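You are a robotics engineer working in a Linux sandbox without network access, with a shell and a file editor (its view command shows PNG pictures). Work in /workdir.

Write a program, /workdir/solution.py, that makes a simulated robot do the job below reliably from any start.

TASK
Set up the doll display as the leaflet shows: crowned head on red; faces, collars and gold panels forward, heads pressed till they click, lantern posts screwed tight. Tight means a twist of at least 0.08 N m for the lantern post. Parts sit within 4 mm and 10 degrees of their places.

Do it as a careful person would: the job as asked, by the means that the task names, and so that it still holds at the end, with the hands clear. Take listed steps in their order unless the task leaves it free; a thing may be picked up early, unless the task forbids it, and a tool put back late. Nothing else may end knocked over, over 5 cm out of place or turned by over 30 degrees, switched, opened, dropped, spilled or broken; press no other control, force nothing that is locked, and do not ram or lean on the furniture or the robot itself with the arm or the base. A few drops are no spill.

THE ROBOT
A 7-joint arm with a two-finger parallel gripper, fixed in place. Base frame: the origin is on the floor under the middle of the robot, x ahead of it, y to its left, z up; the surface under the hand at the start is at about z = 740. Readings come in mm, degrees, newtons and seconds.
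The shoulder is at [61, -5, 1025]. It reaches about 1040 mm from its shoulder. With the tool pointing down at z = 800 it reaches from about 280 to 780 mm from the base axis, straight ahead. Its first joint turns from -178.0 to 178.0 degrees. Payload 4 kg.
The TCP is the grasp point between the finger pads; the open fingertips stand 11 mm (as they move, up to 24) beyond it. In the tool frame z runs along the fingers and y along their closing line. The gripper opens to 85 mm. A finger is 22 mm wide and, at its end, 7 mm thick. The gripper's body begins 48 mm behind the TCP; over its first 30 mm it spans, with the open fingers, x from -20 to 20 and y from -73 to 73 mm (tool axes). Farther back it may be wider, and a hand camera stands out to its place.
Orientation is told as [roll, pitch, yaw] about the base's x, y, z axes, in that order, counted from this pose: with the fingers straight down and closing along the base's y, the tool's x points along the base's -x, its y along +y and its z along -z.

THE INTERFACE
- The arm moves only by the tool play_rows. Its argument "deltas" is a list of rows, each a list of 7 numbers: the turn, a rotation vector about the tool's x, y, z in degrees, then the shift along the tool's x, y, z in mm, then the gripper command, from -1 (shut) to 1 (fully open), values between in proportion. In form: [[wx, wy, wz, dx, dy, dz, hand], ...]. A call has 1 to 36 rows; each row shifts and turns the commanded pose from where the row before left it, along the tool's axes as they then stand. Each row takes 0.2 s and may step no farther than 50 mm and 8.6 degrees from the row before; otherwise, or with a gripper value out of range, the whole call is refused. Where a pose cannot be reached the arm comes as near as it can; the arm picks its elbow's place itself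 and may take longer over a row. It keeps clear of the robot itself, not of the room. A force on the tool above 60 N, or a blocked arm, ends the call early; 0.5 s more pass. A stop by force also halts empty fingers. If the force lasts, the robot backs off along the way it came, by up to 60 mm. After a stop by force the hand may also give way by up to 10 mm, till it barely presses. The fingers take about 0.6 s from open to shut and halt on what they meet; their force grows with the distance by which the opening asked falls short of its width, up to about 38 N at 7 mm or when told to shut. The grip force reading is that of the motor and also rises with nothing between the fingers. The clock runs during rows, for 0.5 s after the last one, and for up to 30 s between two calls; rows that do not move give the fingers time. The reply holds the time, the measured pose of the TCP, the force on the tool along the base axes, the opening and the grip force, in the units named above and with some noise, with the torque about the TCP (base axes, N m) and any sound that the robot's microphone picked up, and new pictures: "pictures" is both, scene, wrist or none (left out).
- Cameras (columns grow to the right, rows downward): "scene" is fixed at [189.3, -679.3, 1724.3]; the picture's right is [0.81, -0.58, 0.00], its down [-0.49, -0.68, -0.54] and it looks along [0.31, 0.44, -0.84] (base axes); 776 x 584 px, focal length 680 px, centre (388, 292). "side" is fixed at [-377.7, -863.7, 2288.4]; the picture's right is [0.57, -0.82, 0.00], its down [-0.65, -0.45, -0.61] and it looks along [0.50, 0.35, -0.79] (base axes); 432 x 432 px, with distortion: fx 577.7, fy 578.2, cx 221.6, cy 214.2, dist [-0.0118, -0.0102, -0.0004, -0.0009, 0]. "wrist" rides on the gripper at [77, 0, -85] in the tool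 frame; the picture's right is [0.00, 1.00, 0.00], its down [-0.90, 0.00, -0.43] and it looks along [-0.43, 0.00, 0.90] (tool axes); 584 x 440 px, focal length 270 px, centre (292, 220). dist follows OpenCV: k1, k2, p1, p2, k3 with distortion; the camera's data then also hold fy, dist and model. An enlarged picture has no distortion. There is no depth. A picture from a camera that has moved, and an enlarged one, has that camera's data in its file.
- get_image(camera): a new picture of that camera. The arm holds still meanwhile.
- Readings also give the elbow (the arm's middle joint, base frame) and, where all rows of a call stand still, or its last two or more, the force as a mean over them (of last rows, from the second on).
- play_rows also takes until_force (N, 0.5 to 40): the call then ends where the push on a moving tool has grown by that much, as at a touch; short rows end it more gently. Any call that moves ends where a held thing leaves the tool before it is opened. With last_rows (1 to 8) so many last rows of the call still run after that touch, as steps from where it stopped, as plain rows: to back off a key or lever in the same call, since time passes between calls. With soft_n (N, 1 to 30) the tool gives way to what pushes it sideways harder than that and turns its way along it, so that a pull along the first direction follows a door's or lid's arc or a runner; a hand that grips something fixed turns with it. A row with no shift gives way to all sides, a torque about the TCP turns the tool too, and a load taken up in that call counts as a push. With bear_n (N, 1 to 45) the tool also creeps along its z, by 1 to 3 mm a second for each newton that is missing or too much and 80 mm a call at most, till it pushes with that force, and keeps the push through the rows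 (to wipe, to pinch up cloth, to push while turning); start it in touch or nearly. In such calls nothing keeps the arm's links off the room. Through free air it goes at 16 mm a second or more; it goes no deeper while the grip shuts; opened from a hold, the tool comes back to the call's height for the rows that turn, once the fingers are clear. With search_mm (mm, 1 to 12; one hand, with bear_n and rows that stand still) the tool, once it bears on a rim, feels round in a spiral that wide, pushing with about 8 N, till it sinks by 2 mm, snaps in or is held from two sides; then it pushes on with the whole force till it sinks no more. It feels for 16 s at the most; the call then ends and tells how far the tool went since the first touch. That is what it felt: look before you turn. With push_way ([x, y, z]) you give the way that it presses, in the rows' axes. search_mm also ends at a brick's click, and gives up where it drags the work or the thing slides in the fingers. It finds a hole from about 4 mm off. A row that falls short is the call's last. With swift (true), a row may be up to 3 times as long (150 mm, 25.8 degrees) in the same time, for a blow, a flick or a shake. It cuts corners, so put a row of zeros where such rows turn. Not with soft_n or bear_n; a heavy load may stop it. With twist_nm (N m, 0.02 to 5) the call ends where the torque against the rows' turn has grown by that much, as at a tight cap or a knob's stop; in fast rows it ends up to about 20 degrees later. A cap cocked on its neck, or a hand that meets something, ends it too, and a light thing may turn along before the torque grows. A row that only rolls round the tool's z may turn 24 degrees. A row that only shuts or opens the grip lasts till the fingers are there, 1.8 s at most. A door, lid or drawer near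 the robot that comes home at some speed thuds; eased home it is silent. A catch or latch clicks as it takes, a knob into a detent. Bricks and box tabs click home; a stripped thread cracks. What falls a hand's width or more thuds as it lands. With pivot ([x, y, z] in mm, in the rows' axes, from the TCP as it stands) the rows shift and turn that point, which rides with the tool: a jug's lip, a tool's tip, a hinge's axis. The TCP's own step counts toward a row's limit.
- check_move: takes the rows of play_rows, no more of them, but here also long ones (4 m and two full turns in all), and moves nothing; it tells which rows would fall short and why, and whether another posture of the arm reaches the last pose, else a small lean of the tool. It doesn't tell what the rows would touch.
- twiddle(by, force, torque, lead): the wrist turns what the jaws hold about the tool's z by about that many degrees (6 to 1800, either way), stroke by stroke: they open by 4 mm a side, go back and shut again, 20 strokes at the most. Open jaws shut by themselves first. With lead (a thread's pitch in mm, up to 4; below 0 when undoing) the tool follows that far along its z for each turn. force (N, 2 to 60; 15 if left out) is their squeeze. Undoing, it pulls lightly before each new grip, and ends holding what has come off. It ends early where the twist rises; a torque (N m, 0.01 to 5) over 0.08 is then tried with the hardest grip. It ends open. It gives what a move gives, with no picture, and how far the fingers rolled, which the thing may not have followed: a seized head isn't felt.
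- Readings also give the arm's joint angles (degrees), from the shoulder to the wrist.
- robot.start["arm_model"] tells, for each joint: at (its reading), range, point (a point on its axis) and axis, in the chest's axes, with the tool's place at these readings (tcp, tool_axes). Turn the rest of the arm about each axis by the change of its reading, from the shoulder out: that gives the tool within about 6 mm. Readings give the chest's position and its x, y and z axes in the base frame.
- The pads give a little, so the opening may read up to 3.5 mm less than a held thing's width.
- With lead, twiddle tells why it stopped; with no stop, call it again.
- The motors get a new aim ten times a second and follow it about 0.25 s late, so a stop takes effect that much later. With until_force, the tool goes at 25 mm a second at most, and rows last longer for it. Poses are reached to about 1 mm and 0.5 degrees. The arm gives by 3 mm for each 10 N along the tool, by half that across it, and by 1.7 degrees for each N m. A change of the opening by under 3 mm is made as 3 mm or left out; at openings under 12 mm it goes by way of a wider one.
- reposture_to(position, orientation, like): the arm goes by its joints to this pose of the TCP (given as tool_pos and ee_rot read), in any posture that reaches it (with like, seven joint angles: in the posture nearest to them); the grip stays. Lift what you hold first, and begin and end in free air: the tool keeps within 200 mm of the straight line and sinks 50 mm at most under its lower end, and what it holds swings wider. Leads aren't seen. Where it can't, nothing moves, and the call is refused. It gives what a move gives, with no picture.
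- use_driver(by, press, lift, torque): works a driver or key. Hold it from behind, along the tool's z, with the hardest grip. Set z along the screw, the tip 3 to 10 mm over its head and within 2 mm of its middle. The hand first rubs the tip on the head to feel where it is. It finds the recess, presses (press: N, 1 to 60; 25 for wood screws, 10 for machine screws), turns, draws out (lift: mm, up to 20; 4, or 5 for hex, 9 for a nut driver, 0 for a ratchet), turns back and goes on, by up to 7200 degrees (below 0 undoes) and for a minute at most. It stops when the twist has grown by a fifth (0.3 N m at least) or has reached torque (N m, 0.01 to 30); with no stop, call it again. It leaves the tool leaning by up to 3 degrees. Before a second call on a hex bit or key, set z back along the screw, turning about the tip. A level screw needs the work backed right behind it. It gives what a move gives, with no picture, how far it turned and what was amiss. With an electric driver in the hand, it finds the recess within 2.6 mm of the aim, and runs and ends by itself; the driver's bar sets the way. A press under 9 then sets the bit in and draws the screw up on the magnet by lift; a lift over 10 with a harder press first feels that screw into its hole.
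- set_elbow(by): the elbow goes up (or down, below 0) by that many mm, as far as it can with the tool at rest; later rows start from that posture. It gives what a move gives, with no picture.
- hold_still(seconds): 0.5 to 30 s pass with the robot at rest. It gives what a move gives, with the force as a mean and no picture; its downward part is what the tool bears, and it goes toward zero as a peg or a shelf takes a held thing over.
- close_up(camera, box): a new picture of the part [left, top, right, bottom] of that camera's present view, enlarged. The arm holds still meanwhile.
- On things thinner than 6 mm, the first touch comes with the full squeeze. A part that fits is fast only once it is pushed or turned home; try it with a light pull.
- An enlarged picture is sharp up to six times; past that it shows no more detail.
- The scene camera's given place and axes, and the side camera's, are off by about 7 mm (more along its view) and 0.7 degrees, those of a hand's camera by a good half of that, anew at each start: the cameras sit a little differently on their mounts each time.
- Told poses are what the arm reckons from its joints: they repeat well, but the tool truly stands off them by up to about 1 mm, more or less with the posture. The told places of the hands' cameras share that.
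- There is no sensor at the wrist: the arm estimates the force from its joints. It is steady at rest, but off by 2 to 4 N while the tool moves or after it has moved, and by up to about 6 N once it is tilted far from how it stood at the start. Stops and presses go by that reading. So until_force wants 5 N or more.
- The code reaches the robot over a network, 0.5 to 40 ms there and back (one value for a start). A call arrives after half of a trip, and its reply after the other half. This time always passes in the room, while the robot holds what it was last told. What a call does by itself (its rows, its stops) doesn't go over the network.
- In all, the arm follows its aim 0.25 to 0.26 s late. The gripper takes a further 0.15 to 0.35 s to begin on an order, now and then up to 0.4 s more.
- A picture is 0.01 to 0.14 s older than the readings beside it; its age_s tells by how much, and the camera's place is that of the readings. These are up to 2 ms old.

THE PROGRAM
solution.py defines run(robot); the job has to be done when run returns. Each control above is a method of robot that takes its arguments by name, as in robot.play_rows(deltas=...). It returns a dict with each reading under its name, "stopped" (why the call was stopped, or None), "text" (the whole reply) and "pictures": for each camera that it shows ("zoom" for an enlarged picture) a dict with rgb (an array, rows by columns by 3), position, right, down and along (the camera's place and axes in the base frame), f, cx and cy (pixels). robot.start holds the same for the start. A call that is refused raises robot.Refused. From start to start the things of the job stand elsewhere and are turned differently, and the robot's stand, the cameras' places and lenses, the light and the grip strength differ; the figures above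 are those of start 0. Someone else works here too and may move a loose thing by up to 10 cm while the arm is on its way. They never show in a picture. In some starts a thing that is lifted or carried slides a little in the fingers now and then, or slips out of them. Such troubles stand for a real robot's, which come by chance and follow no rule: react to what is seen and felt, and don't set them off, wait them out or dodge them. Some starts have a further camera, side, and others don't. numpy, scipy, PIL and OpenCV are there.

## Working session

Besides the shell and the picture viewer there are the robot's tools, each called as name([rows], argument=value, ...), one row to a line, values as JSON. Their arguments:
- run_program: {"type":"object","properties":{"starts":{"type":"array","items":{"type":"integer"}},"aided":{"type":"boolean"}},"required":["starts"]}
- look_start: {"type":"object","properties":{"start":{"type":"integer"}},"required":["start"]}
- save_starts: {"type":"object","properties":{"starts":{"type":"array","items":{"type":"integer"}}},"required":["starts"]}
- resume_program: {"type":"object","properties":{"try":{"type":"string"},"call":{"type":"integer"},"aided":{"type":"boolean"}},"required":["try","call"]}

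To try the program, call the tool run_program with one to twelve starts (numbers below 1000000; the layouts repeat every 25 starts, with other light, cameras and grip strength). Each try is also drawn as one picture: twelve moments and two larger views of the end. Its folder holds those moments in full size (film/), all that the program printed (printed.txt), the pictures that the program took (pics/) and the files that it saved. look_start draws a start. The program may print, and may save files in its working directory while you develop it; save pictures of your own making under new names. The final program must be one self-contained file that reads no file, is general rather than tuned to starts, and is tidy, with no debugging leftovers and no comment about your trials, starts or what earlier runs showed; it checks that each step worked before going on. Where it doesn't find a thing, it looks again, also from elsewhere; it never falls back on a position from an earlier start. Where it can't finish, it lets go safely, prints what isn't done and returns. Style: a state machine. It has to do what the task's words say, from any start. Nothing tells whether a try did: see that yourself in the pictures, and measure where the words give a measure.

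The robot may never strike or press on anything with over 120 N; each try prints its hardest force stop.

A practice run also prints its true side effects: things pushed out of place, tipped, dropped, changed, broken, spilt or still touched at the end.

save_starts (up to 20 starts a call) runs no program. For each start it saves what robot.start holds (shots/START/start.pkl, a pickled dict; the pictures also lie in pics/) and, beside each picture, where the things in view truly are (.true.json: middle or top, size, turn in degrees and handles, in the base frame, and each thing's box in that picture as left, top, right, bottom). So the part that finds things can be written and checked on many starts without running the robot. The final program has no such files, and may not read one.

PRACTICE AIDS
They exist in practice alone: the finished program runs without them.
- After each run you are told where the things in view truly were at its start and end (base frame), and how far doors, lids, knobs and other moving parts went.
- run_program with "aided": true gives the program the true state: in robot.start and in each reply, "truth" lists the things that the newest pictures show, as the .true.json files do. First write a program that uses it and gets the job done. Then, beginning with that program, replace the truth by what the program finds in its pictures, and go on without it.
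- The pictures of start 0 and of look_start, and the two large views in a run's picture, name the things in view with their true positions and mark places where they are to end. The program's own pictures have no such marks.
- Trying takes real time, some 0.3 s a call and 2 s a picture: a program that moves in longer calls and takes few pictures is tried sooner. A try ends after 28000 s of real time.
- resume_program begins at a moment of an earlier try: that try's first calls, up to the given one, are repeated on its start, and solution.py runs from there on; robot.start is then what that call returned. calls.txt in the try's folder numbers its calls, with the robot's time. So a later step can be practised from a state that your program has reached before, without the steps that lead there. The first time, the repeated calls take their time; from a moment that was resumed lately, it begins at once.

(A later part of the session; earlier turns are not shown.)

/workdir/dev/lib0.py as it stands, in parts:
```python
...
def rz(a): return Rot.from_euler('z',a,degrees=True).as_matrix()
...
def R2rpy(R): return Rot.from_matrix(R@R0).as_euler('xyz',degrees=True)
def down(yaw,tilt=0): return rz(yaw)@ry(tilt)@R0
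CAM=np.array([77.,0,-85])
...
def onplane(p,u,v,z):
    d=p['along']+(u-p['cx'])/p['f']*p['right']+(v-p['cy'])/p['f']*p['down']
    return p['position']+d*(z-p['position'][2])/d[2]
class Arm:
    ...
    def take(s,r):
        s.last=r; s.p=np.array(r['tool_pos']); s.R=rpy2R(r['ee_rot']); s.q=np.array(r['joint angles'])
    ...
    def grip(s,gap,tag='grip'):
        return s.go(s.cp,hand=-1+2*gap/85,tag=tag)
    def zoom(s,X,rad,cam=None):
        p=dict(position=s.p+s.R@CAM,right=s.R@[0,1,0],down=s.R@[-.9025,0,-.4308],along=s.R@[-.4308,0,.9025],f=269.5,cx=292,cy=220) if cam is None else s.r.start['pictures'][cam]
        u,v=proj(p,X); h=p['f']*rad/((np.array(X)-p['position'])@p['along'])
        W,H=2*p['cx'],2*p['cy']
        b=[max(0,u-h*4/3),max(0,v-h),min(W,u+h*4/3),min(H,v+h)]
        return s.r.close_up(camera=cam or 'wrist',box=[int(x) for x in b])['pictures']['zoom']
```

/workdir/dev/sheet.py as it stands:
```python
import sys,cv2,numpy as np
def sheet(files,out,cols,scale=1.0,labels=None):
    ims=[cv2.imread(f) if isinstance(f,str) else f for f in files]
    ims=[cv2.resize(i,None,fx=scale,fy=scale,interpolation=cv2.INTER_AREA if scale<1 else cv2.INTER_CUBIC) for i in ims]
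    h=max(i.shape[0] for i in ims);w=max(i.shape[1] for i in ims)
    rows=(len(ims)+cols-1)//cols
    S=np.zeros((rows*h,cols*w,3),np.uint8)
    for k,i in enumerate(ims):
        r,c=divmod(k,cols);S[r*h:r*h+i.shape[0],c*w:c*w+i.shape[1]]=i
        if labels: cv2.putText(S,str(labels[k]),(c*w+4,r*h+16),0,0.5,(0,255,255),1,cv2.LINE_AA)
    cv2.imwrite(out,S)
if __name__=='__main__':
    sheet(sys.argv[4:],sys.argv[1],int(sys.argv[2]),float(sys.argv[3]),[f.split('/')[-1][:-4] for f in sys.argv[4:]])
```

View /workdir/tmp/a.png

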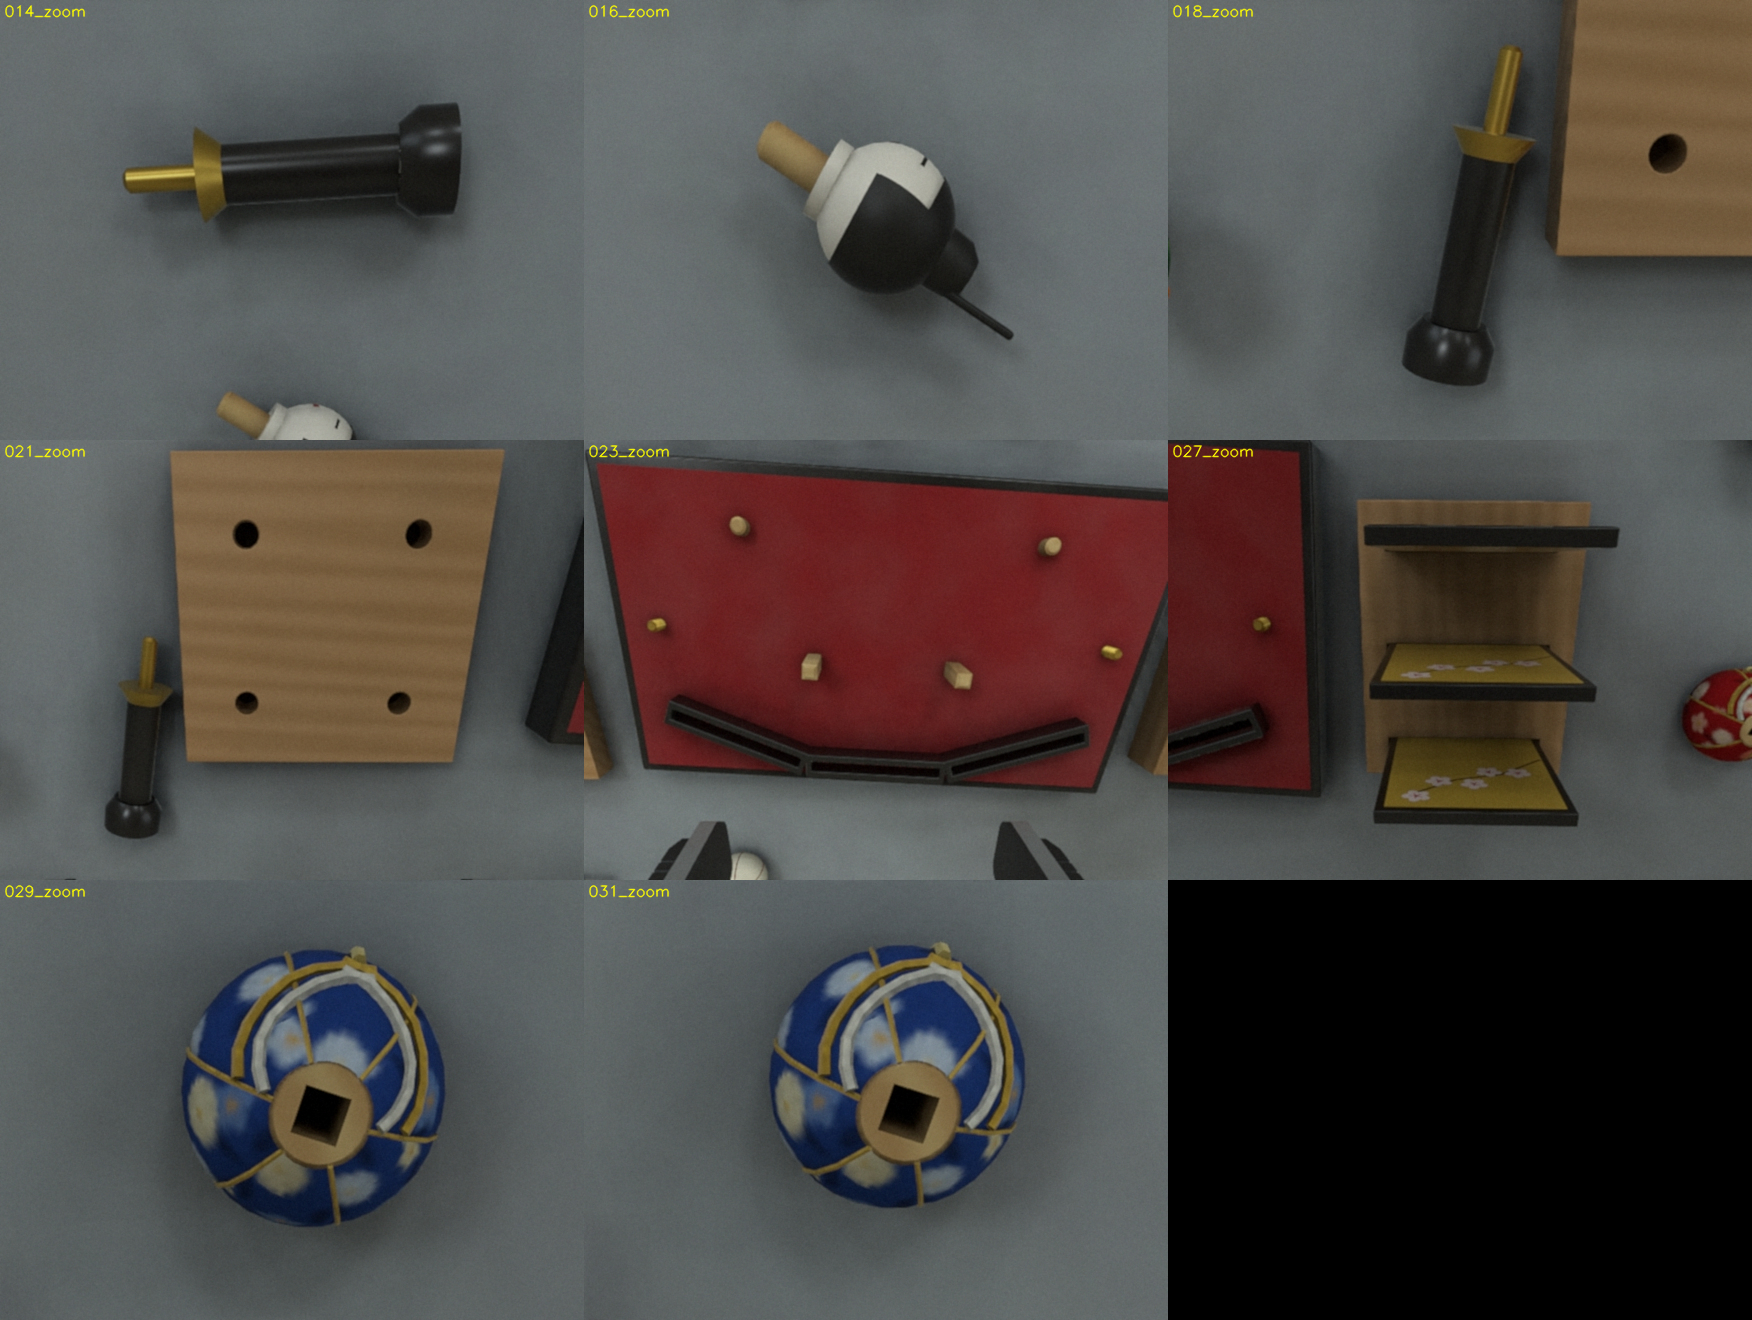

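```bash
cd /workdir && cat > dev/util.py <<'E'
import json,cv2,numpy as np,sys,pickle,glob,os
sys.path.insert(0,'/workdir/dev')
from sheet import sheet
def load(f):
    f=f[:-4] if f.endswith('.png') else f
    p=json.load(open(f+'.json'))
    for k in ('position','right','down','along'): p[k]=np.array(p[k])
    p['rgb']=cv2.imread(f+'.png')[:,:,::-1].copy()
    return p
def truth(i):
    return json.load(open(f'/workdir/shots/{i%25}/pics/000_scene.true.json'))['things']
def save(f,rgb): cv2.imwrite(f,np.ascontiguousarray(rgb[:,:,::-1]))
E
python3 - <<'E'
import sys;sys.path.insert(0,'dev')
from util import *
from lib0 import *
p=load('runs/005_start0/pics/023_zoom')
M=rz(-93).T
for n,(u,v,z) in dict(tubL=(1050-584,546-440,772),tubR=(738-584,525-440,772),studL=(1115-584,653-440,772),studR=(653-584,625-440,772),pegL=(963-584,682-440,796),pegR=(810-584,673-440,796),c1=(645-584,767-440,762),c2=(1097-584,792-440,762),s1=(670-584,712-440,780),s2=(805-584,768-440,780),s3=(945-584,772-440,780),s4=(1087-584,737-440,780)).items():
    print(n,(M@(onplane(p,u,v,z)-[561,-25,0])).round(1))
for i in range(25):
    T=truth(i); pl=T[0]; R=rz(pl['yaw']); c=np.array(pl['centre'])
    d=lambda x:int(np.hypot(x[0]-61,x[1]))
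    print(i,'studs',[d(c+R@[s*138,-5,0]) for s in(-1,1)],'tubs',[d(c+R@[s*85,-58,0]) for s in(-1,1)],'pegs',[d(c+R@[s*42,10,0]) for s in(-1,1)],'slots',[d(c+R@[s*85,70-15*abs(s),0]) for s in(-1,0,1)],'parts',[(t['name'].split()[-1][:4],d(t['centre'])) for t in T[1:] if not 300<d(t['centre'])<700], 'rack',T[1]['yaw'])
E
```

```text
tubL [-84.1 -58.8 772. ]
tubR [ 73.  -60.2 772. ]
studL [-134.8   -8.4  772. ]
studR [123.  -10.4 772. ]
pegL [-45.2   6.6 796. ]
pegR [ 34.6   6.  796. ]
c1 [148.   82.7 762. ]
c2 [-160.7   85.9  762. ]
s1 [117.3  36.5 780. ]
s2 [ 38.7  68.9 780. ]
s3 [-48.5  67.1 780. ]
s4 [-129.5   39.5  780. ]
0 studs [514, 514] tubs [450, 450] pegs [512, 512] slots [562, 570, 561] parts [('tree', 731), ('glob', 281)] rack -91.0
1 studs [574, 518] tubs [504, 465] pegs [554, 537] slots [610, 603, 578] parts [('pane', 712), ('pane', 746), ('pane', 782)] rack -106.0
2 studs [715, 469] tubs [688, 542] pegs [621, 544] slots [645, 560, 486] parts [('pane', 703), ('pane', 732)] rack -109.0
3 studs [532, 527] tubs [468, 464] pegs [529, 527] slots [579, 586, 576] parts [('mat', 778)] rack -23.0
4 studs [597, 539] tubs [527, 487] pegs [577, 559] slots [633, 625, 600] parts [('pane', 702), ('tree', 707), ('glob', 716), ('body', 771), ('tree', 725)] rack -83.0
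5 studs [538, 499] tubs [469, 442] pegs [523, 511] slots [577, 575, 555] parts [('mat', 729), ('tub', 294)] rack -84.0
6 studs [796, 521] tubs [748, 580] pegs [699, 616] slots [742, 657, 572] parts [('pane', 704), ('mat', 855), ('body', 815)] rack -87.0
7 studs [472, 717] tubs [491, 648] pegs [561, 635] slots [550, 628, 694] parts [('pane', 708), ('body', 722), ('glob', 745), ('head', 712)] rack -96.0
8 studs [509, 554] tubs [453, 485] pegs [523, 537] slots [566, 588, 592] parts [('mat', 799), ('tub', 754)] rack -35.0
9 studs [355, 624] tubs [396, 565] pegs [451, 533] slots [425, 509, 586] parts [('pane', 722), ('pane', 767), ('tree', 712), ('mat', 736), ('post', 738)] rack -96.0
10 studs [552, 489] tubs [481, 437] pegs [529, 510] slots [586, 576, 550] parts [('pane', 731), ('tree', 700)] rack -92.0
11 studs [549, 564] tubs [489, 499] pegs [554, 558] slots [601, 614, 609] parts [('tub', 705), ('tree', 724), ('post', 800)] rack -111.0
12 studs [569, 558] tubs [505, 497] pegs [565, 561] slots [615, 621, 609] parts [('body', 720), ('tree', 718), ('tree', 703), ('head', 771)] rack -81.0
13 studs [563, 566] tubs [501, 503] pegs [564, 564] slots [613, 622, 614] parts [('body', 726), ('glob', 769), ('head', 739)] rack -98.0
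14 studs [810, 548] tubs [775, 618] pegs [713, 633] slots [744, 658, 579] parts [('pane', 704), ('mat', 810), ('head', 725)] rack -78.0
15 studs [783, 534] tubs [715, 556] pegs [700, 625] slots [758, 691, 611] parts [('pane', 734), ('tub', 747)] rack -72.0
16 studs [552, 542] tubs [488, 481] pegs [548, 545] slots [599, 605, 593] parts [('tub', 289)] rack -106.0
17 studs [601, 543] tubs [531, 491] pegs [581, 564] slots [637, 630, 604] parts [('mat', 788)] rack -97.0
18 studs [601, 630] tubs [544, 564] pegs [612, 621] slots [657, 675, 673] parts [('pane', 736), ('mat', 817), ('tub', 775), ('glob', 733)] rack -81.0
19 studs [735, 478] tubs [670, 506] pegs [649, 571] slots [705, 635, 553] parts [('tree', 849), ('glob', 798)] rack -91.0
20 studs [568, 595] tubs [510, 529] pegs [577, 586] slots [623, 640, 638] parts [('mat', 761), ('tub', 795), ('post', 781)] rack -46.0
21 studs [833, 575] tubs [767, 604] pegs [746, 668] slots [803, 731, 649] parts [('mat', 721), ('tree', 704)] rack -76.0
22 studs [582, 568] tubs [517, 507] pegs [577, 572] slots [628, 633, 620] parts [('pane', 701), ('pane', 741), ('tree', 767)] rack -56.0
23 studs [570, 534] tubs [503, 477] pegs [557, 546] slots [611, 610, 590] parts [('pane', 730), ('pane', 779), ('tree', 703), ('head', 714)] rack -77.0
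24 studs [730, 731] tubs [775, 776] pegs [704, 704] slots [663, 643, 663] parts [('tub', 820)] rack -92.0
```

```bash
cd /workdir
cat > dev/kin0.py <<'E'
class Kin:
    def __init__(s,start):
        m=start['arm_model']; c=np.array(start['chest position'])
        s.at=np.array(m['at']); s.pt=np.array(m['point'])+c; s.ax=np.array(m['axis']); s.ax/=np.linalg.norm(s.ax,axis=1)[:,None]
        s.p=np.array(m['tcp'])+c; s.R=np.array(m['tool_axes']).T; s.rng=np.array(m['range'])
    def fk(s,q):
        R=np.eye(3);t=np.zeros(3);P=[];A=[]
        for i in range(7):
            P.append(R@s.pt[i]+t);A.append(R@s.ax[i])
            Ri=Rot.from_rotvec(s.ax[i]*(q[i]-s.at[i]),degrees=True).as_matrix()
            t=t+R@(s.pt[i]-Ri@s.pt[i]);R=R@Ri
        return R@s.p+t,R@s.R,np.array(P),np.array(A)
    def ik(s,p,R,q3=0):
        W=p-309.5*R[:,2]-[61,0,0]
        q=np.array([np.degrees(np.arctan2(W[1],W[0])),35,q3,80,0,65,0.])
        for it in range(60):
            pp,RR,P,A=s.fk(q)
            e=np.r_[(p-pp)/300,Rot.from_matrix(R@RR.T).as_rotvec()]
            if np.linalg.norm(e)<1e-4: break
            J=np.vstack([np.cross(A,pp-P).T/300,A.T]);J[:,2]=0
            d=np.degrees(J.T@np.linalg.solve(J@J.T+1e-3*np.eye(6),e)); q+=d*min(1,25/abs(d).max())
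        q=(q+180)%360-180
        return q,np.linalg.norm(e)
E
python3 - <<'E'
import sys;sys.path.insert(0,'dev')
from util import *
from lib0 import *
exec(open('dev/kin0.py').read())
np.set_printoptions(precision=1,suppress=True)
for i in (0,5,22):
    st=pickle.load(open(f'shots/{i}/start.pkl','rb'))
    k=Kin(st)
    p,R,P,A=k.fk(np.zeros(7)); print(p,'\n',R.round(3),'\n',np.c_[P,A*100])
print(k.fk([73.8, 74.7, 97.0, 78.4, -76.1, 99.2, -173.4])[0],k.fk([-5.9, 44.6, 38.2, 81.0, -28.8, 64.3, -131.3])[0])
for y in (0,90,180,-90): print(y,k.ik(np.array([550,0,850.]),down(y)))
for t in (-45,-30,30,45): print(t,k.ik(np.array([500,0,760.]),down(180,t)),down(180,t)[:,2])
E
```

```text
[  59.8    1.3 2069.3] 
 [[-1. -0. -0.]
 [ 0. -1. -0.]
 [-0. -0.  1.]] 
 [[  59.9    0.   896.3    0.     0.   100. ]
 [  59.9   -5.4 1024.7   -0.   100.     0. ]
 [  59.9  -11.7 1235.1    0.    -0.  -100. ]
 [  59.9   -5.4 1445.5   -0.   100.     0. ]
 [  59.9    1.  1653.9    0.     0.  -100. ]
 [  59.9    1.2 1759.8    0.   100.     0. ]
 [  59.8    1.4 1927.3    0.     0.  -100. ]]
[  59.9    1.3 2069.3] 
 [[-1. -0.  0.]
 [ 0. -1.  0.]
 [ 0.  0.  1.]] 
 [[  59.9   -0.1  896.3    0.     0.   100. ]
 [  59.9   -5.5 1024.7    0.   100.     0. ]
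 [  60.   -11.9 1235.1   -0.    -0.  -100. ]
 [  59.9   -5.4 1445.4   -0.   100.    -0. ]
 [  59.9    1.  1653.8    0.    -0.  -100. ]
 [  59.9    1.2 1759.8   -0.   100.    -0. ]
 [  59.9    1.3 1927.2   -0.    -0.  -100. ]]
[  60.     1.1 2069.2] 
 [[-1.  0.  0.]
 [-0. -1. -0.]
 [ 0. -0.  1.]] 
 [[  60.    -0.2  896.3    0.     0.   100. ]
 [  60.    -5.5 1024.7   -0.   100.     0. ]
 [  60.   -11.9 1235.1   -0.    -0.  -100. ]
 [  60.    -5.6 1445.4   -0.   100.     0. ]
 [  59.9    0.8 1653.8   -0.    -0.  -100. ]
 [  59.9    1.  1759.7    0.   100.     0. ]
 [  59.9    1.2 1927.2   -0.     0.  -100. ]]
[497.2 352.3 866.9] [ 547. -245.  873.]
0 (array([  -0.1,   36.5,    0. ,   93.8,   -0. ,   49.7, -179.9]), np.float64(8.330799072077805e-07))
90 (array([ -0.1,  36.5,   0. ,  93.8,  -0. ,  49.7, -89.9]), np.float64(3.192520704316034e-06))
180 (array([-0.1, 36.5,  0. , 93.8, -0. , 49.7,  0.1]), np.float64(1.9119547135974263e-06))
-90 (array([-0.1, 36.5,  0. , 93.8, -0. , 49.7, 90.1]), np.float64(3.2947466616210866e-06))
-45 (array([ -0.1,  71.7,   0. ,  52.7,   0.1, 100.6,   0.1]), np.float64(8.034883915215791e-06)) [-0.7  0.  -0.7]
-30 (array([-0.1, 59.3,  0. , 72.9,  0. , 77.8,  0.1]), np.float64(3.4119043706448606e-05)) [-0.5  0.  -0.9]
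30 (array([ -0.2,  41. ,   0. , 137.3,   0.2, -28.3,  -0. ]), np.float64(1.1397376292702227e-06)) [ 0.5 -0.  -0.9]
45 (array([ -0.3,  54.6,   0. , 148.2,   0.2, -67.8,   0.1]), np.float64(3.127633337881698e-05)) [ 0.7 -0.  -0.7]
```

```bash
cd /workdir
cat >> dev/kin0.py <<'E'
def jump(a,k,p,R,tag='jump'):
    q,e=k.ik(np.array(p,float),R)
    t0=time.time()
    r=a.r.reposture_to(position=[float(x) for x in p],orientation=[float(x) for x in R2rpy(R)],like=[float(x) for x in q])
    a.take(r); a.cp=np.array(p,float); a.cR=R
    print(tag,'t',r['clock'],'real %.1f'%(time.time()-t0),'err',np.round(a.p-p,1),'rot',np.round(Rot.from_matrix(a.R@R.T).as_rotvec(degrees=True),1),'F',r['contact_force'],'q',r['joint angles'],np.round(q),r['stopped'])
    return r
E
cat > dev/e2.py <<'E'
LOG=[]
def run(robot):
    a=Arm(robot); k=Kin(robot.start)
    def snap(tag,X=None,rad=0,cam=None):
        t0=time.time()
        p=robot.get_image(camera='wrist')['pictures']['wrist'] if X is None else a.zoom(X,rad,cam)
        LOG.append(dict(tag=tag,pic=p,p=a.p,R=a.R,q=a.q,gap=a.last['finger_gap'])); print('snap',tag,'%.1f'%(time.time()-t0))
    def aim(X,dist,yaw,tilt):
        R=down(yaw,tilt); along=R@[-.4308,0,.9025]
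        return np.array(X)-(dist*(along-0.25*(R@[-.9025,0,-.4308])))-R@CAM,R
    C=np.array([561,-25,770.])
    for yaw,tilt,d in ((180,0,300),(90,0,300),(20,0,300),(-90,0,300),(-20,0,300),(180,20,300),(180,-15,260),(180,0,230)):
        p,R=aim(C,d,yaw,tilt); jump(a,k,p,R); robot.hold_still(seconds=0.5); snap('plinth'); snap('plinthz',C,150)
    # hand
    for yaw in (145,55):
        jump(a,k,[480,-250,1000],down(yaw))
        for g in (85,40,0):
            a.grip(g); snap('hand',a.p+[0,0,90],130,'scene')
            if yaw==145: snap('fingers'); snap('fingersz',a.p,50)
    a.grip(85)
    for n,X,rad,yaw in (('tub',[470,-246,753],30,90),('mat',[399,-148,747],45,140),('mat',[399,-148,747],45,-40),('tree',[413,-52,775],42,90),('globe',[341,-32,757],30,180),('body',[461,368,761],36,200),('body',[461,368,761],36,20),('body',[612,368,761],36,200),('body',[612,368,761],36,20),('panel',[624,214,806],110,150),('block',[607,-288,750],70,90)):
        R=down(yaw,-25); along=R@[-.4308,0,.9025]
        p=np.array(X)-330*along-R@CAM
        try: jump(a,k,p,R); snap(n,X,rad)
        except robot.Refused as e: print(n,e)
    pickle.dump(LOG,open('log.pkl','wb'))
E
cat dev/lib0.py dev/kin0.py dev/e2.py > solution.py; python3 - <<'E'
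import sys;sys.path.insert(0,'/workdir/dev')
from lib0 import *
for t in (25,-25): R=down(180,t); print(t,R@[-.4308,0,.9025],R[:,2])
E
```

```text
25 [-9.02441343e-03  1.10517190e-18 -1.00000672e+00] [ 4.22618262e-01 -5.17558102e-17 -9.06307787e-01]
-25 [-7.71850376e-01  9.45244092e-17 -6.35878831e-01] [-4.22618262e-01  5.17558102e-17 -9.06307787e-01]
```

run_program(starts=[0])

```text
start 0: the program ran to its end; ended at 94 s after 70 calls; force stops 0; side effects: none; picture: runs/006_start0/film.png
truly, at the start (base frame, mm): doll plinth middle [561.0, -25.0, 768.0], turned -93.0 degrees; screen panel middle [524.0, 215.0, 806.0], turned -91.0 degrees; screen panel middle [574.0, 214.0, 806.0], turned -91.0 degrees; screen panel middle [624.0, 214.0, 806.0], turned -91.0 degrees; rush mat middle [399.0, -148.0, 747.0], turned -124.0 degrees; blue doll body middle [461.0, 368.0, 761.0], turned -108.0 degrees; tree tub middle [470.0, -246.0, 753.0], turned -126.0 degrees; green toy tree middle [641.0, -446.0, 775.0], turned 40.0 degrees; lantern globe middle [743.0, -135.0, 757.0], turned 59.0 degrees; rush mat middle [373.0, 174.0, 747.0], turned -149.0 degrees; red doll body middle [612.0, 368.0, 761.0], turned -112.0 degrees; tree tub middle [379.0, -289.0, 753.0], turned -85.0 degrees; pink toy tree middle [413.0, -52.0, 775.0], turned 61.0 degrees; lantern globe middle [341.0, -32.0, 757.0], turned -2.0 degrees; capped doll head middle [447.0, -441.0, 754.0], turned 18.0 degrees; lantern post middle [642.0, -355.0, 752.0], turned 171.0 degrees
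truly, at the end (base frame, mm): doll plinth middle [561.0, -25.0, 768.0], turned -93.0 degrees; screen panel middle [524.0, 215.0, 806.0], turned -91.0 degrees; screen panel middle [574.0, 214.0, 806.0], turned -91.0 degrees; screen panel middle [624.0, 214.0, 806.0], turned -91.0 degrees; rush mat middle [399.0, -148.0, 747.0], turned -124.0 degrees; blue doll body middle [461.0, 368.0, 761.0], turned -108.0 degrees; tree tub middle [470.0, -246.0, 753.0], turned -126.0 degrees; green toy tree middle [641.0, -446.0, 775.0], turned 40.0 degrees; lantern globe middle [743.0, -135.0, 757.0], turned 59.0 degrees; rush mat middle [373.0, 174.0, 747.0], turned -149.0 degrees; red doll body middle [612.0, 368.0, 761.0], turned -112.0 degrees; tree tub middle [379.0, -289.0, 753.0], turned -85.0 degrees; pink toy tree middle [413.0, -52.0, 775.0], turned 61.0 degrees; lantern globe middle [341.0, -32.0, 757.0], turned -2.0 degrees; capped doll head middle [447.0, -441.0, 754.0], turned 18.0 degrees; lantern post middle [642.0, -355.0, 752.0], turned 171.0 degrees
-0.  73. -94.] None
grip t 70.7 aim [ 480. -250. 1000.] err [ 0.5  0.  -0.1] rot [-0.1 -0.2 -0. ] F [-1.5, -1.0, 0.2] T [0.21, -0.33, -0.08] gap 84.8 0.1 q [-28.6, 26.4, 3.6, 80.7, -1.7, 72.8, -92.6]  [('mean force', [-1.41, -1.08, 0.32]), ("joints allow a turn about the tool's z of", [90.0, -320.0])]
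snap hand 1.1
grip t 72.0 aim [ 480. -250. 1000.] err [ 0.4  0.  -0.1] rot [-0.1 -0.2 -0. ] F [-1.4, -1.1, 0.4] T [0.22, -0.31, -0.08] gap 39.6 0.0 q [-28.6, 26.4, 3.6, 80.7, -1.7, 72.8, -92.6]  [('mean force', [-1.4, -1.11, 0.34]), ("joints allow a turn about the tool's z of", [90.0, -320.0])]
snap hand 1.1
grip t 73.3 aim [ 480. -250. 1000.] err [ 0.5  0.  -0.1] rot [-0.1 -0.2 -0. ] F [-1.3, -1.2, 0.4] T [0.25, -0.31, -0.08] gap 0.0 30.3 q [-28.6, 26.4, 3.6, 80.7, -1.7, 72.8, -92.6]  [('mean force', [-1.39, -1.1, 0.38]), ("joints allow a turn about the tool's z of", [90.0, -320.0])]
snap hand 0.9
grip t 74.9 aim [ 480. -250. 1000.] err [ 0.5  0.  -0.1] rot [-0.1 -0.2 -0. ] F [-1.4, -1.2, 0.4] T [0.24, -0.3, -0.07] gap 84.8 0.1 q [-28.6, 26.4, 3.6, 80.7, -1.7, 72.8, -92.6]  [('mean force', [-1.38, -1.11, 0.38]), ("joints allow a turn about the tool's z of", [90.0, -320.0])]
jump t 78.4 real 2.7 err [-0.4 -0.4 -0.4] rot [ 0.1  0.1 -0.3] F [-0.3, -1.4, 0.9] q [-52.7, 58.0, -1.3, 41.2, -14.5, 100.6, -38.7] [-52.  58.   0.  41. -15. 101. -38.] None
snap tub 0.8
jump t 80.5 real 1.3 err [-0.4  0.3  0.3] rot [-0.1 -0.2  0.1] F [0.0, -1.1, 0.3] q [-31.2, 53.5, -1.2, 51.5, -3.1, 99.4, -9.5] [-31.  54.   0.  51.  -4. 100.  -9.] None
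snap mat 1.1
mat it found no way there; nothing moved
jump t 83.0 real 2.2 err [ 0.3 -0.1  0.3] rot [ 0.   0.  -0.2] F [-0.5, -2.1, 0.6] q [-42.3, 31.0, 1.7, 90.6, -19.2, 77.1, -38.9] [-43.  31.   0.  91. -18.  77. -39.] None
snap tree 0.8
jump t 85.9 real 2.1 err [0.3 0.5 0.2] rot [0.  0.  0.2] F [-1.0, -1.2, 0.4] q [-3.5, 41.5, -0.4, 74.3, 1.7, 89.2, 2.9] [-3. 41.  0. 74.  1. 89.  3.] None
snap globe 1.0
body it found no way there; nothing moved
jump t 91.8 real 5.0 err [-0.5  0.4  0.2] rot [ 0.1  0.  -0.1] F [-1.0, -1.0, 0.3] q [60.5, 12.4, -2.9, 124.3, 37.1, 29.7, 106.4] [ 63.  12.   0. 124.  36.  29. 108.] None
snap body 1.3
body it found no way there; nothing moved
jump t 94.2 real 2.1 err [ 0.2 -0.1 -0.4] rot [-0.1  0.3 -0.1] F [-2.7, -0.4, 1.4] q [42.8, 22.6, -0.3, 108.4, 21.1, 27.7, 140.0] [ 43.  22.   0. 109.  21.  27. 140.] None
snap body 0.9
panel it found no way there; nothing moved
block it found no way there; nothing moved
```

```bash
cd /workdir; cut -c1-200 runs/006_start0/printed.txt | grep -v '^grip' | head -70
```

```text
jump t 8.2 real 8.0 err [ 0.1 -0.2  0.2] rot [0.2 0.1 0.2] F [-1.0, -0.8, 0.7] q [-4.0, 26.9, -1.2, 82.1, 0.3, 71.1, 3.0] [-3. 27.  0. 82. -0. 71.  3.] None
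snap plinth 1.4
snap plinthz 1.4
jump t 14.6 real 4.7 err [0.1 0.2 0.1] rot [ 0.1 -0.1  0.1] F [-0.7, -1.0, 0.5] q [-1.3, 28.6, 0.1, 79.2, -0.2, 72.0, -88.5] [ -1.  29.   0.  79.  -0.  72. -89.] None
snap plinth 1.2
snap plinthz 1.3
jump t 19.7 real 4.3 err [-0.3 -0.1 -0.5] rot [-0.1 -0.  -0.1] F [-1.4, 0.4, 0.7] q [-0.1, 30.5, 3.8, 76.1, -1.9, 73.4, -156.2] [  -2.   31.    0.   76.   -0.   74. -158.] None
snap plinth 1.2
snap plinthz 1.0
jump t 34.1 real 10.1 err [ 0.  -0.2  0. ] rot [0.1 0.1 0. ] F [0.0, 0.0, 0.3] q [-5.5, 29.0, -1.1, 78.6, 0.5, 72.5, 94.4] [-5. 29.  0. 79. -0. 72. 95.] None
snap plinth 0.7
snap plinthz 0.5
jump t 39.2 real 2.9 err [-0.2  0.2  0.1] rot [ 0.1  0.1 -0.2] F [-2.0, -0.1, 0.8] q [-5.3, 30.8, -2.8, 75.7, 1.3, 73.6, 162.3] [ -4.  31.   0.  76.  -0.  74. 164.] None
snap plinth 0.6
snap plinthz 0.5
jump t 48.7 real 5.5 err [ 0.3  0.5 -0.3] rot [-0.3 -0.   0.2] F [-0.2, 0.6, 1.2] q [-3.6, 6.9, 1.2, 118.5, -2.8, 34.7, 7.1] [ -5.   7.   0. 118.  -3.  35.   7.] None
snap plinth 0.7
snap plinthz 0.6
jump t 53.3 real 2.4 err [-0.  -0.1  0.3] rot [ 0.  -0.1  0.1] F [-1.5, -0.7, 0.5] q [-1.9, 45.2, 1.3, 58.4, -0.1, 91.3, 3.1] [-2. 45.  0. 58.  1. 91.  2.] None
snap plinth 1.4
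snap plinthz 0.5
jump t 56.7 real 1.2 err [ 0.1 -0.1 -0. ] rot [0.1 0.1 0.1] F [-1.2, 0.7, 0.9] q [-3.1, 29.2, 0.3, 92.5, -0.3, 58.4, 3.6] [-3. 29.  0. 93. -0. 58.  3.] None
snap plinth 0.9
snap plinthz 0.7
jump t 59.7 real 1.7 err [-0.1 -0.1  0.8] rot [-0.1 -0.1  0.1] F [-0.9, -0.3, 0.5] q [-31.7, 26.5, -1.2, 80.4, 0.6, 73.0, -4.4] [-31.  27.   0.  80.  -0.  73.  -4.] None
snap hand 0.8
snap fingers 0.6
snap fingersz 0.6
snap hand 1.1
snap fingers 0.6
snap fingersz 0.6
snap hand 1.0
snap fingers 0.6
snap fingersz 0.6
jump t 69.2 real 4.1 err [ 0.5  0.  -0.1] rot [-0.1 -0.2 -0. ] F [-1.4, -1.1, 0.2] q [-28.6, 26.4, 3.6, 80.7, -1.7, 72.8, -92.6] [-31.  27.   0.  80.  -0.  73. -94.] None
snap hand 1.1
snap hand 1.1
snap hand 0.9
jump t 78.4 real 2.7 err [-0.4 -0.4 -0.4] rot [ 0.1  0.1 -0.3] F [-0.3, -1.4, 0.9] q [-52.7, 58.0, -1.3, 41.2, -14.5, 100.6, -38.7] [-52.  58.   0.  41. -15. 101. -38.] None
snap tub 0.8
jump t 80.5 real 1.3 err [-0.4  0.3  0.3] rot [-0.1 -0.2  0.1] F [0.0, -1.1, 0.3] q [-31.2, 53.5, -1.2, 51.5, -3.1, 99.4, -9.5] [-31.  54.   0.  51.  -4. 100.  -9.] None
snap mat 1.1
mat it found no way there; nothing moved
jump t 83.0 real 2.2 err [ 0.3 -0.1  0.3] rot [ 0.   0.  -0.2] F [-0.5, -2.1, 0.6] q [-42.3, 31.0, 1.7, 90.6, -19.2, 77.1, -38.9] [-43.  31.   0.  91. -18.  77. -39.] None
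snap tree 0.8
jump t 85.9 real 2.1 err [0.3 0.5 0.2] rot [0.  0.  0.2] F [-1.0, -1.2, 0.4] q [-3.5, 41.5, -0.4, 74.3, 1.7, 89.2, 2.9] [-3. 41.  0. 74.  1. 89.  3.] None
snap globe 1.0
body it found no way there; nothing moved
jump t 91.8 real 5.0 err [-0.5  0.4  0.2] rot [ 0.1  0.  -0.1] F [-1.0, -1.0, 0.3] q [60.5, 12.4, -2.9, 124.3, 37.1, 29.7, 106.4] [ 63.  12.   0. 124.  36.  29. 108.] None
snap body 1.3
body it found no way there; nothing moved
jump t 94.2 real 2.1 err [ 0.2 -0.1 -0.4] rot [-0.1  0.3 -0.1] F [-2.7, -0.4, 1.4] q [42.8, 22.6, -0.3, 108.4, 21.1, 27.7, 140.0] [ 43.  22.   0. 109.  21.  27. 140.] None
snap body 0.9
panel it found no way there; nothing moved
block it found no way there; nothing moved
```

```bash
cd /workdir && python3 - <<'E'
import sys;sys.path.insert(0,'dev')
from util import *
L=pickle.load(open('runs/006_start0/log.pkl','rb'))
g=lambda *t:[l['pic']['rgb'][:,:,::-1] for l in L if l['tag'] in t]
sheet(g('hand'),'tmp/a.png',3,0.75)
sheet(g('fingers')+g('tub','mat','tree','globe','body'),'tmp/b.png',3,0.9)
E
```

```text
(no output)
```

View /workdir/tmp/a.png

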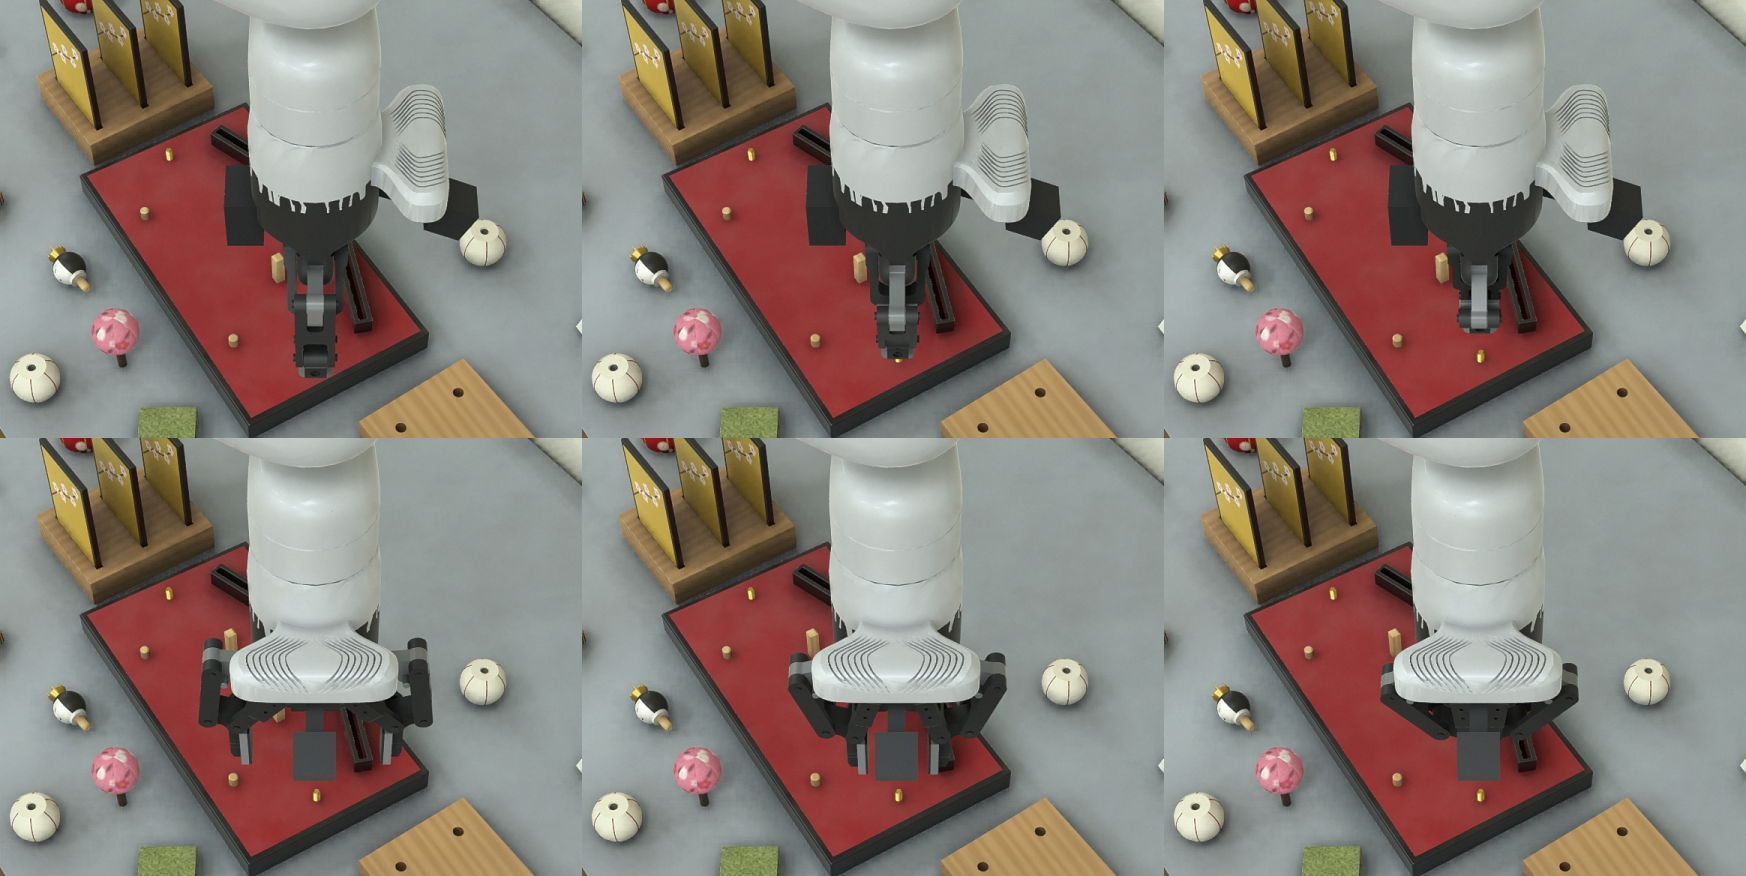

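View /workdir/tmp/b.png

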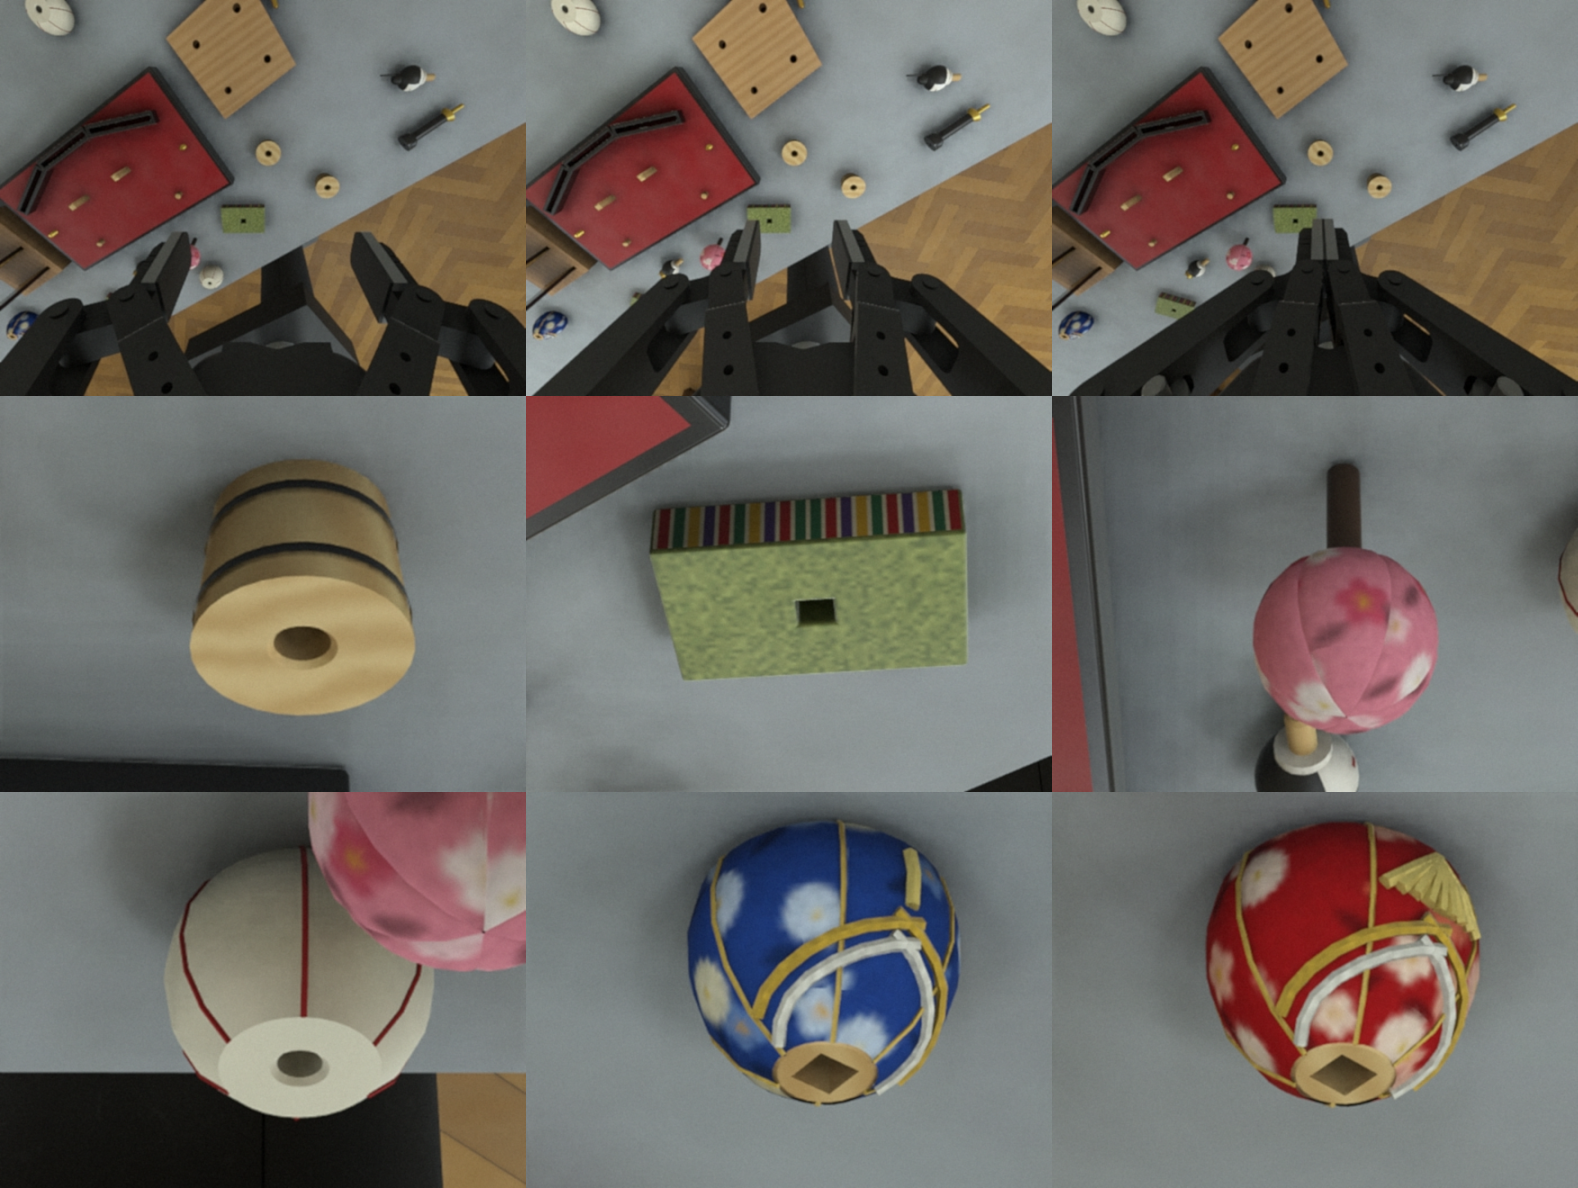

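```bash
cd /workdir
python3 - <<'E'
import sys;sys.path.insert(0,'dev')
from util import *
L=pickle.load(open('runs/006_start0/log.pkl','rb'))
g=lambda *t:[l['pic']['rgb'][:,:,::-1] for l in L if l['tag'] in t]
z=g('plinthz')
sheet([z[7],z[6]],'tmp/a.png',2,1.6)
E
```

```text
(no output)
```

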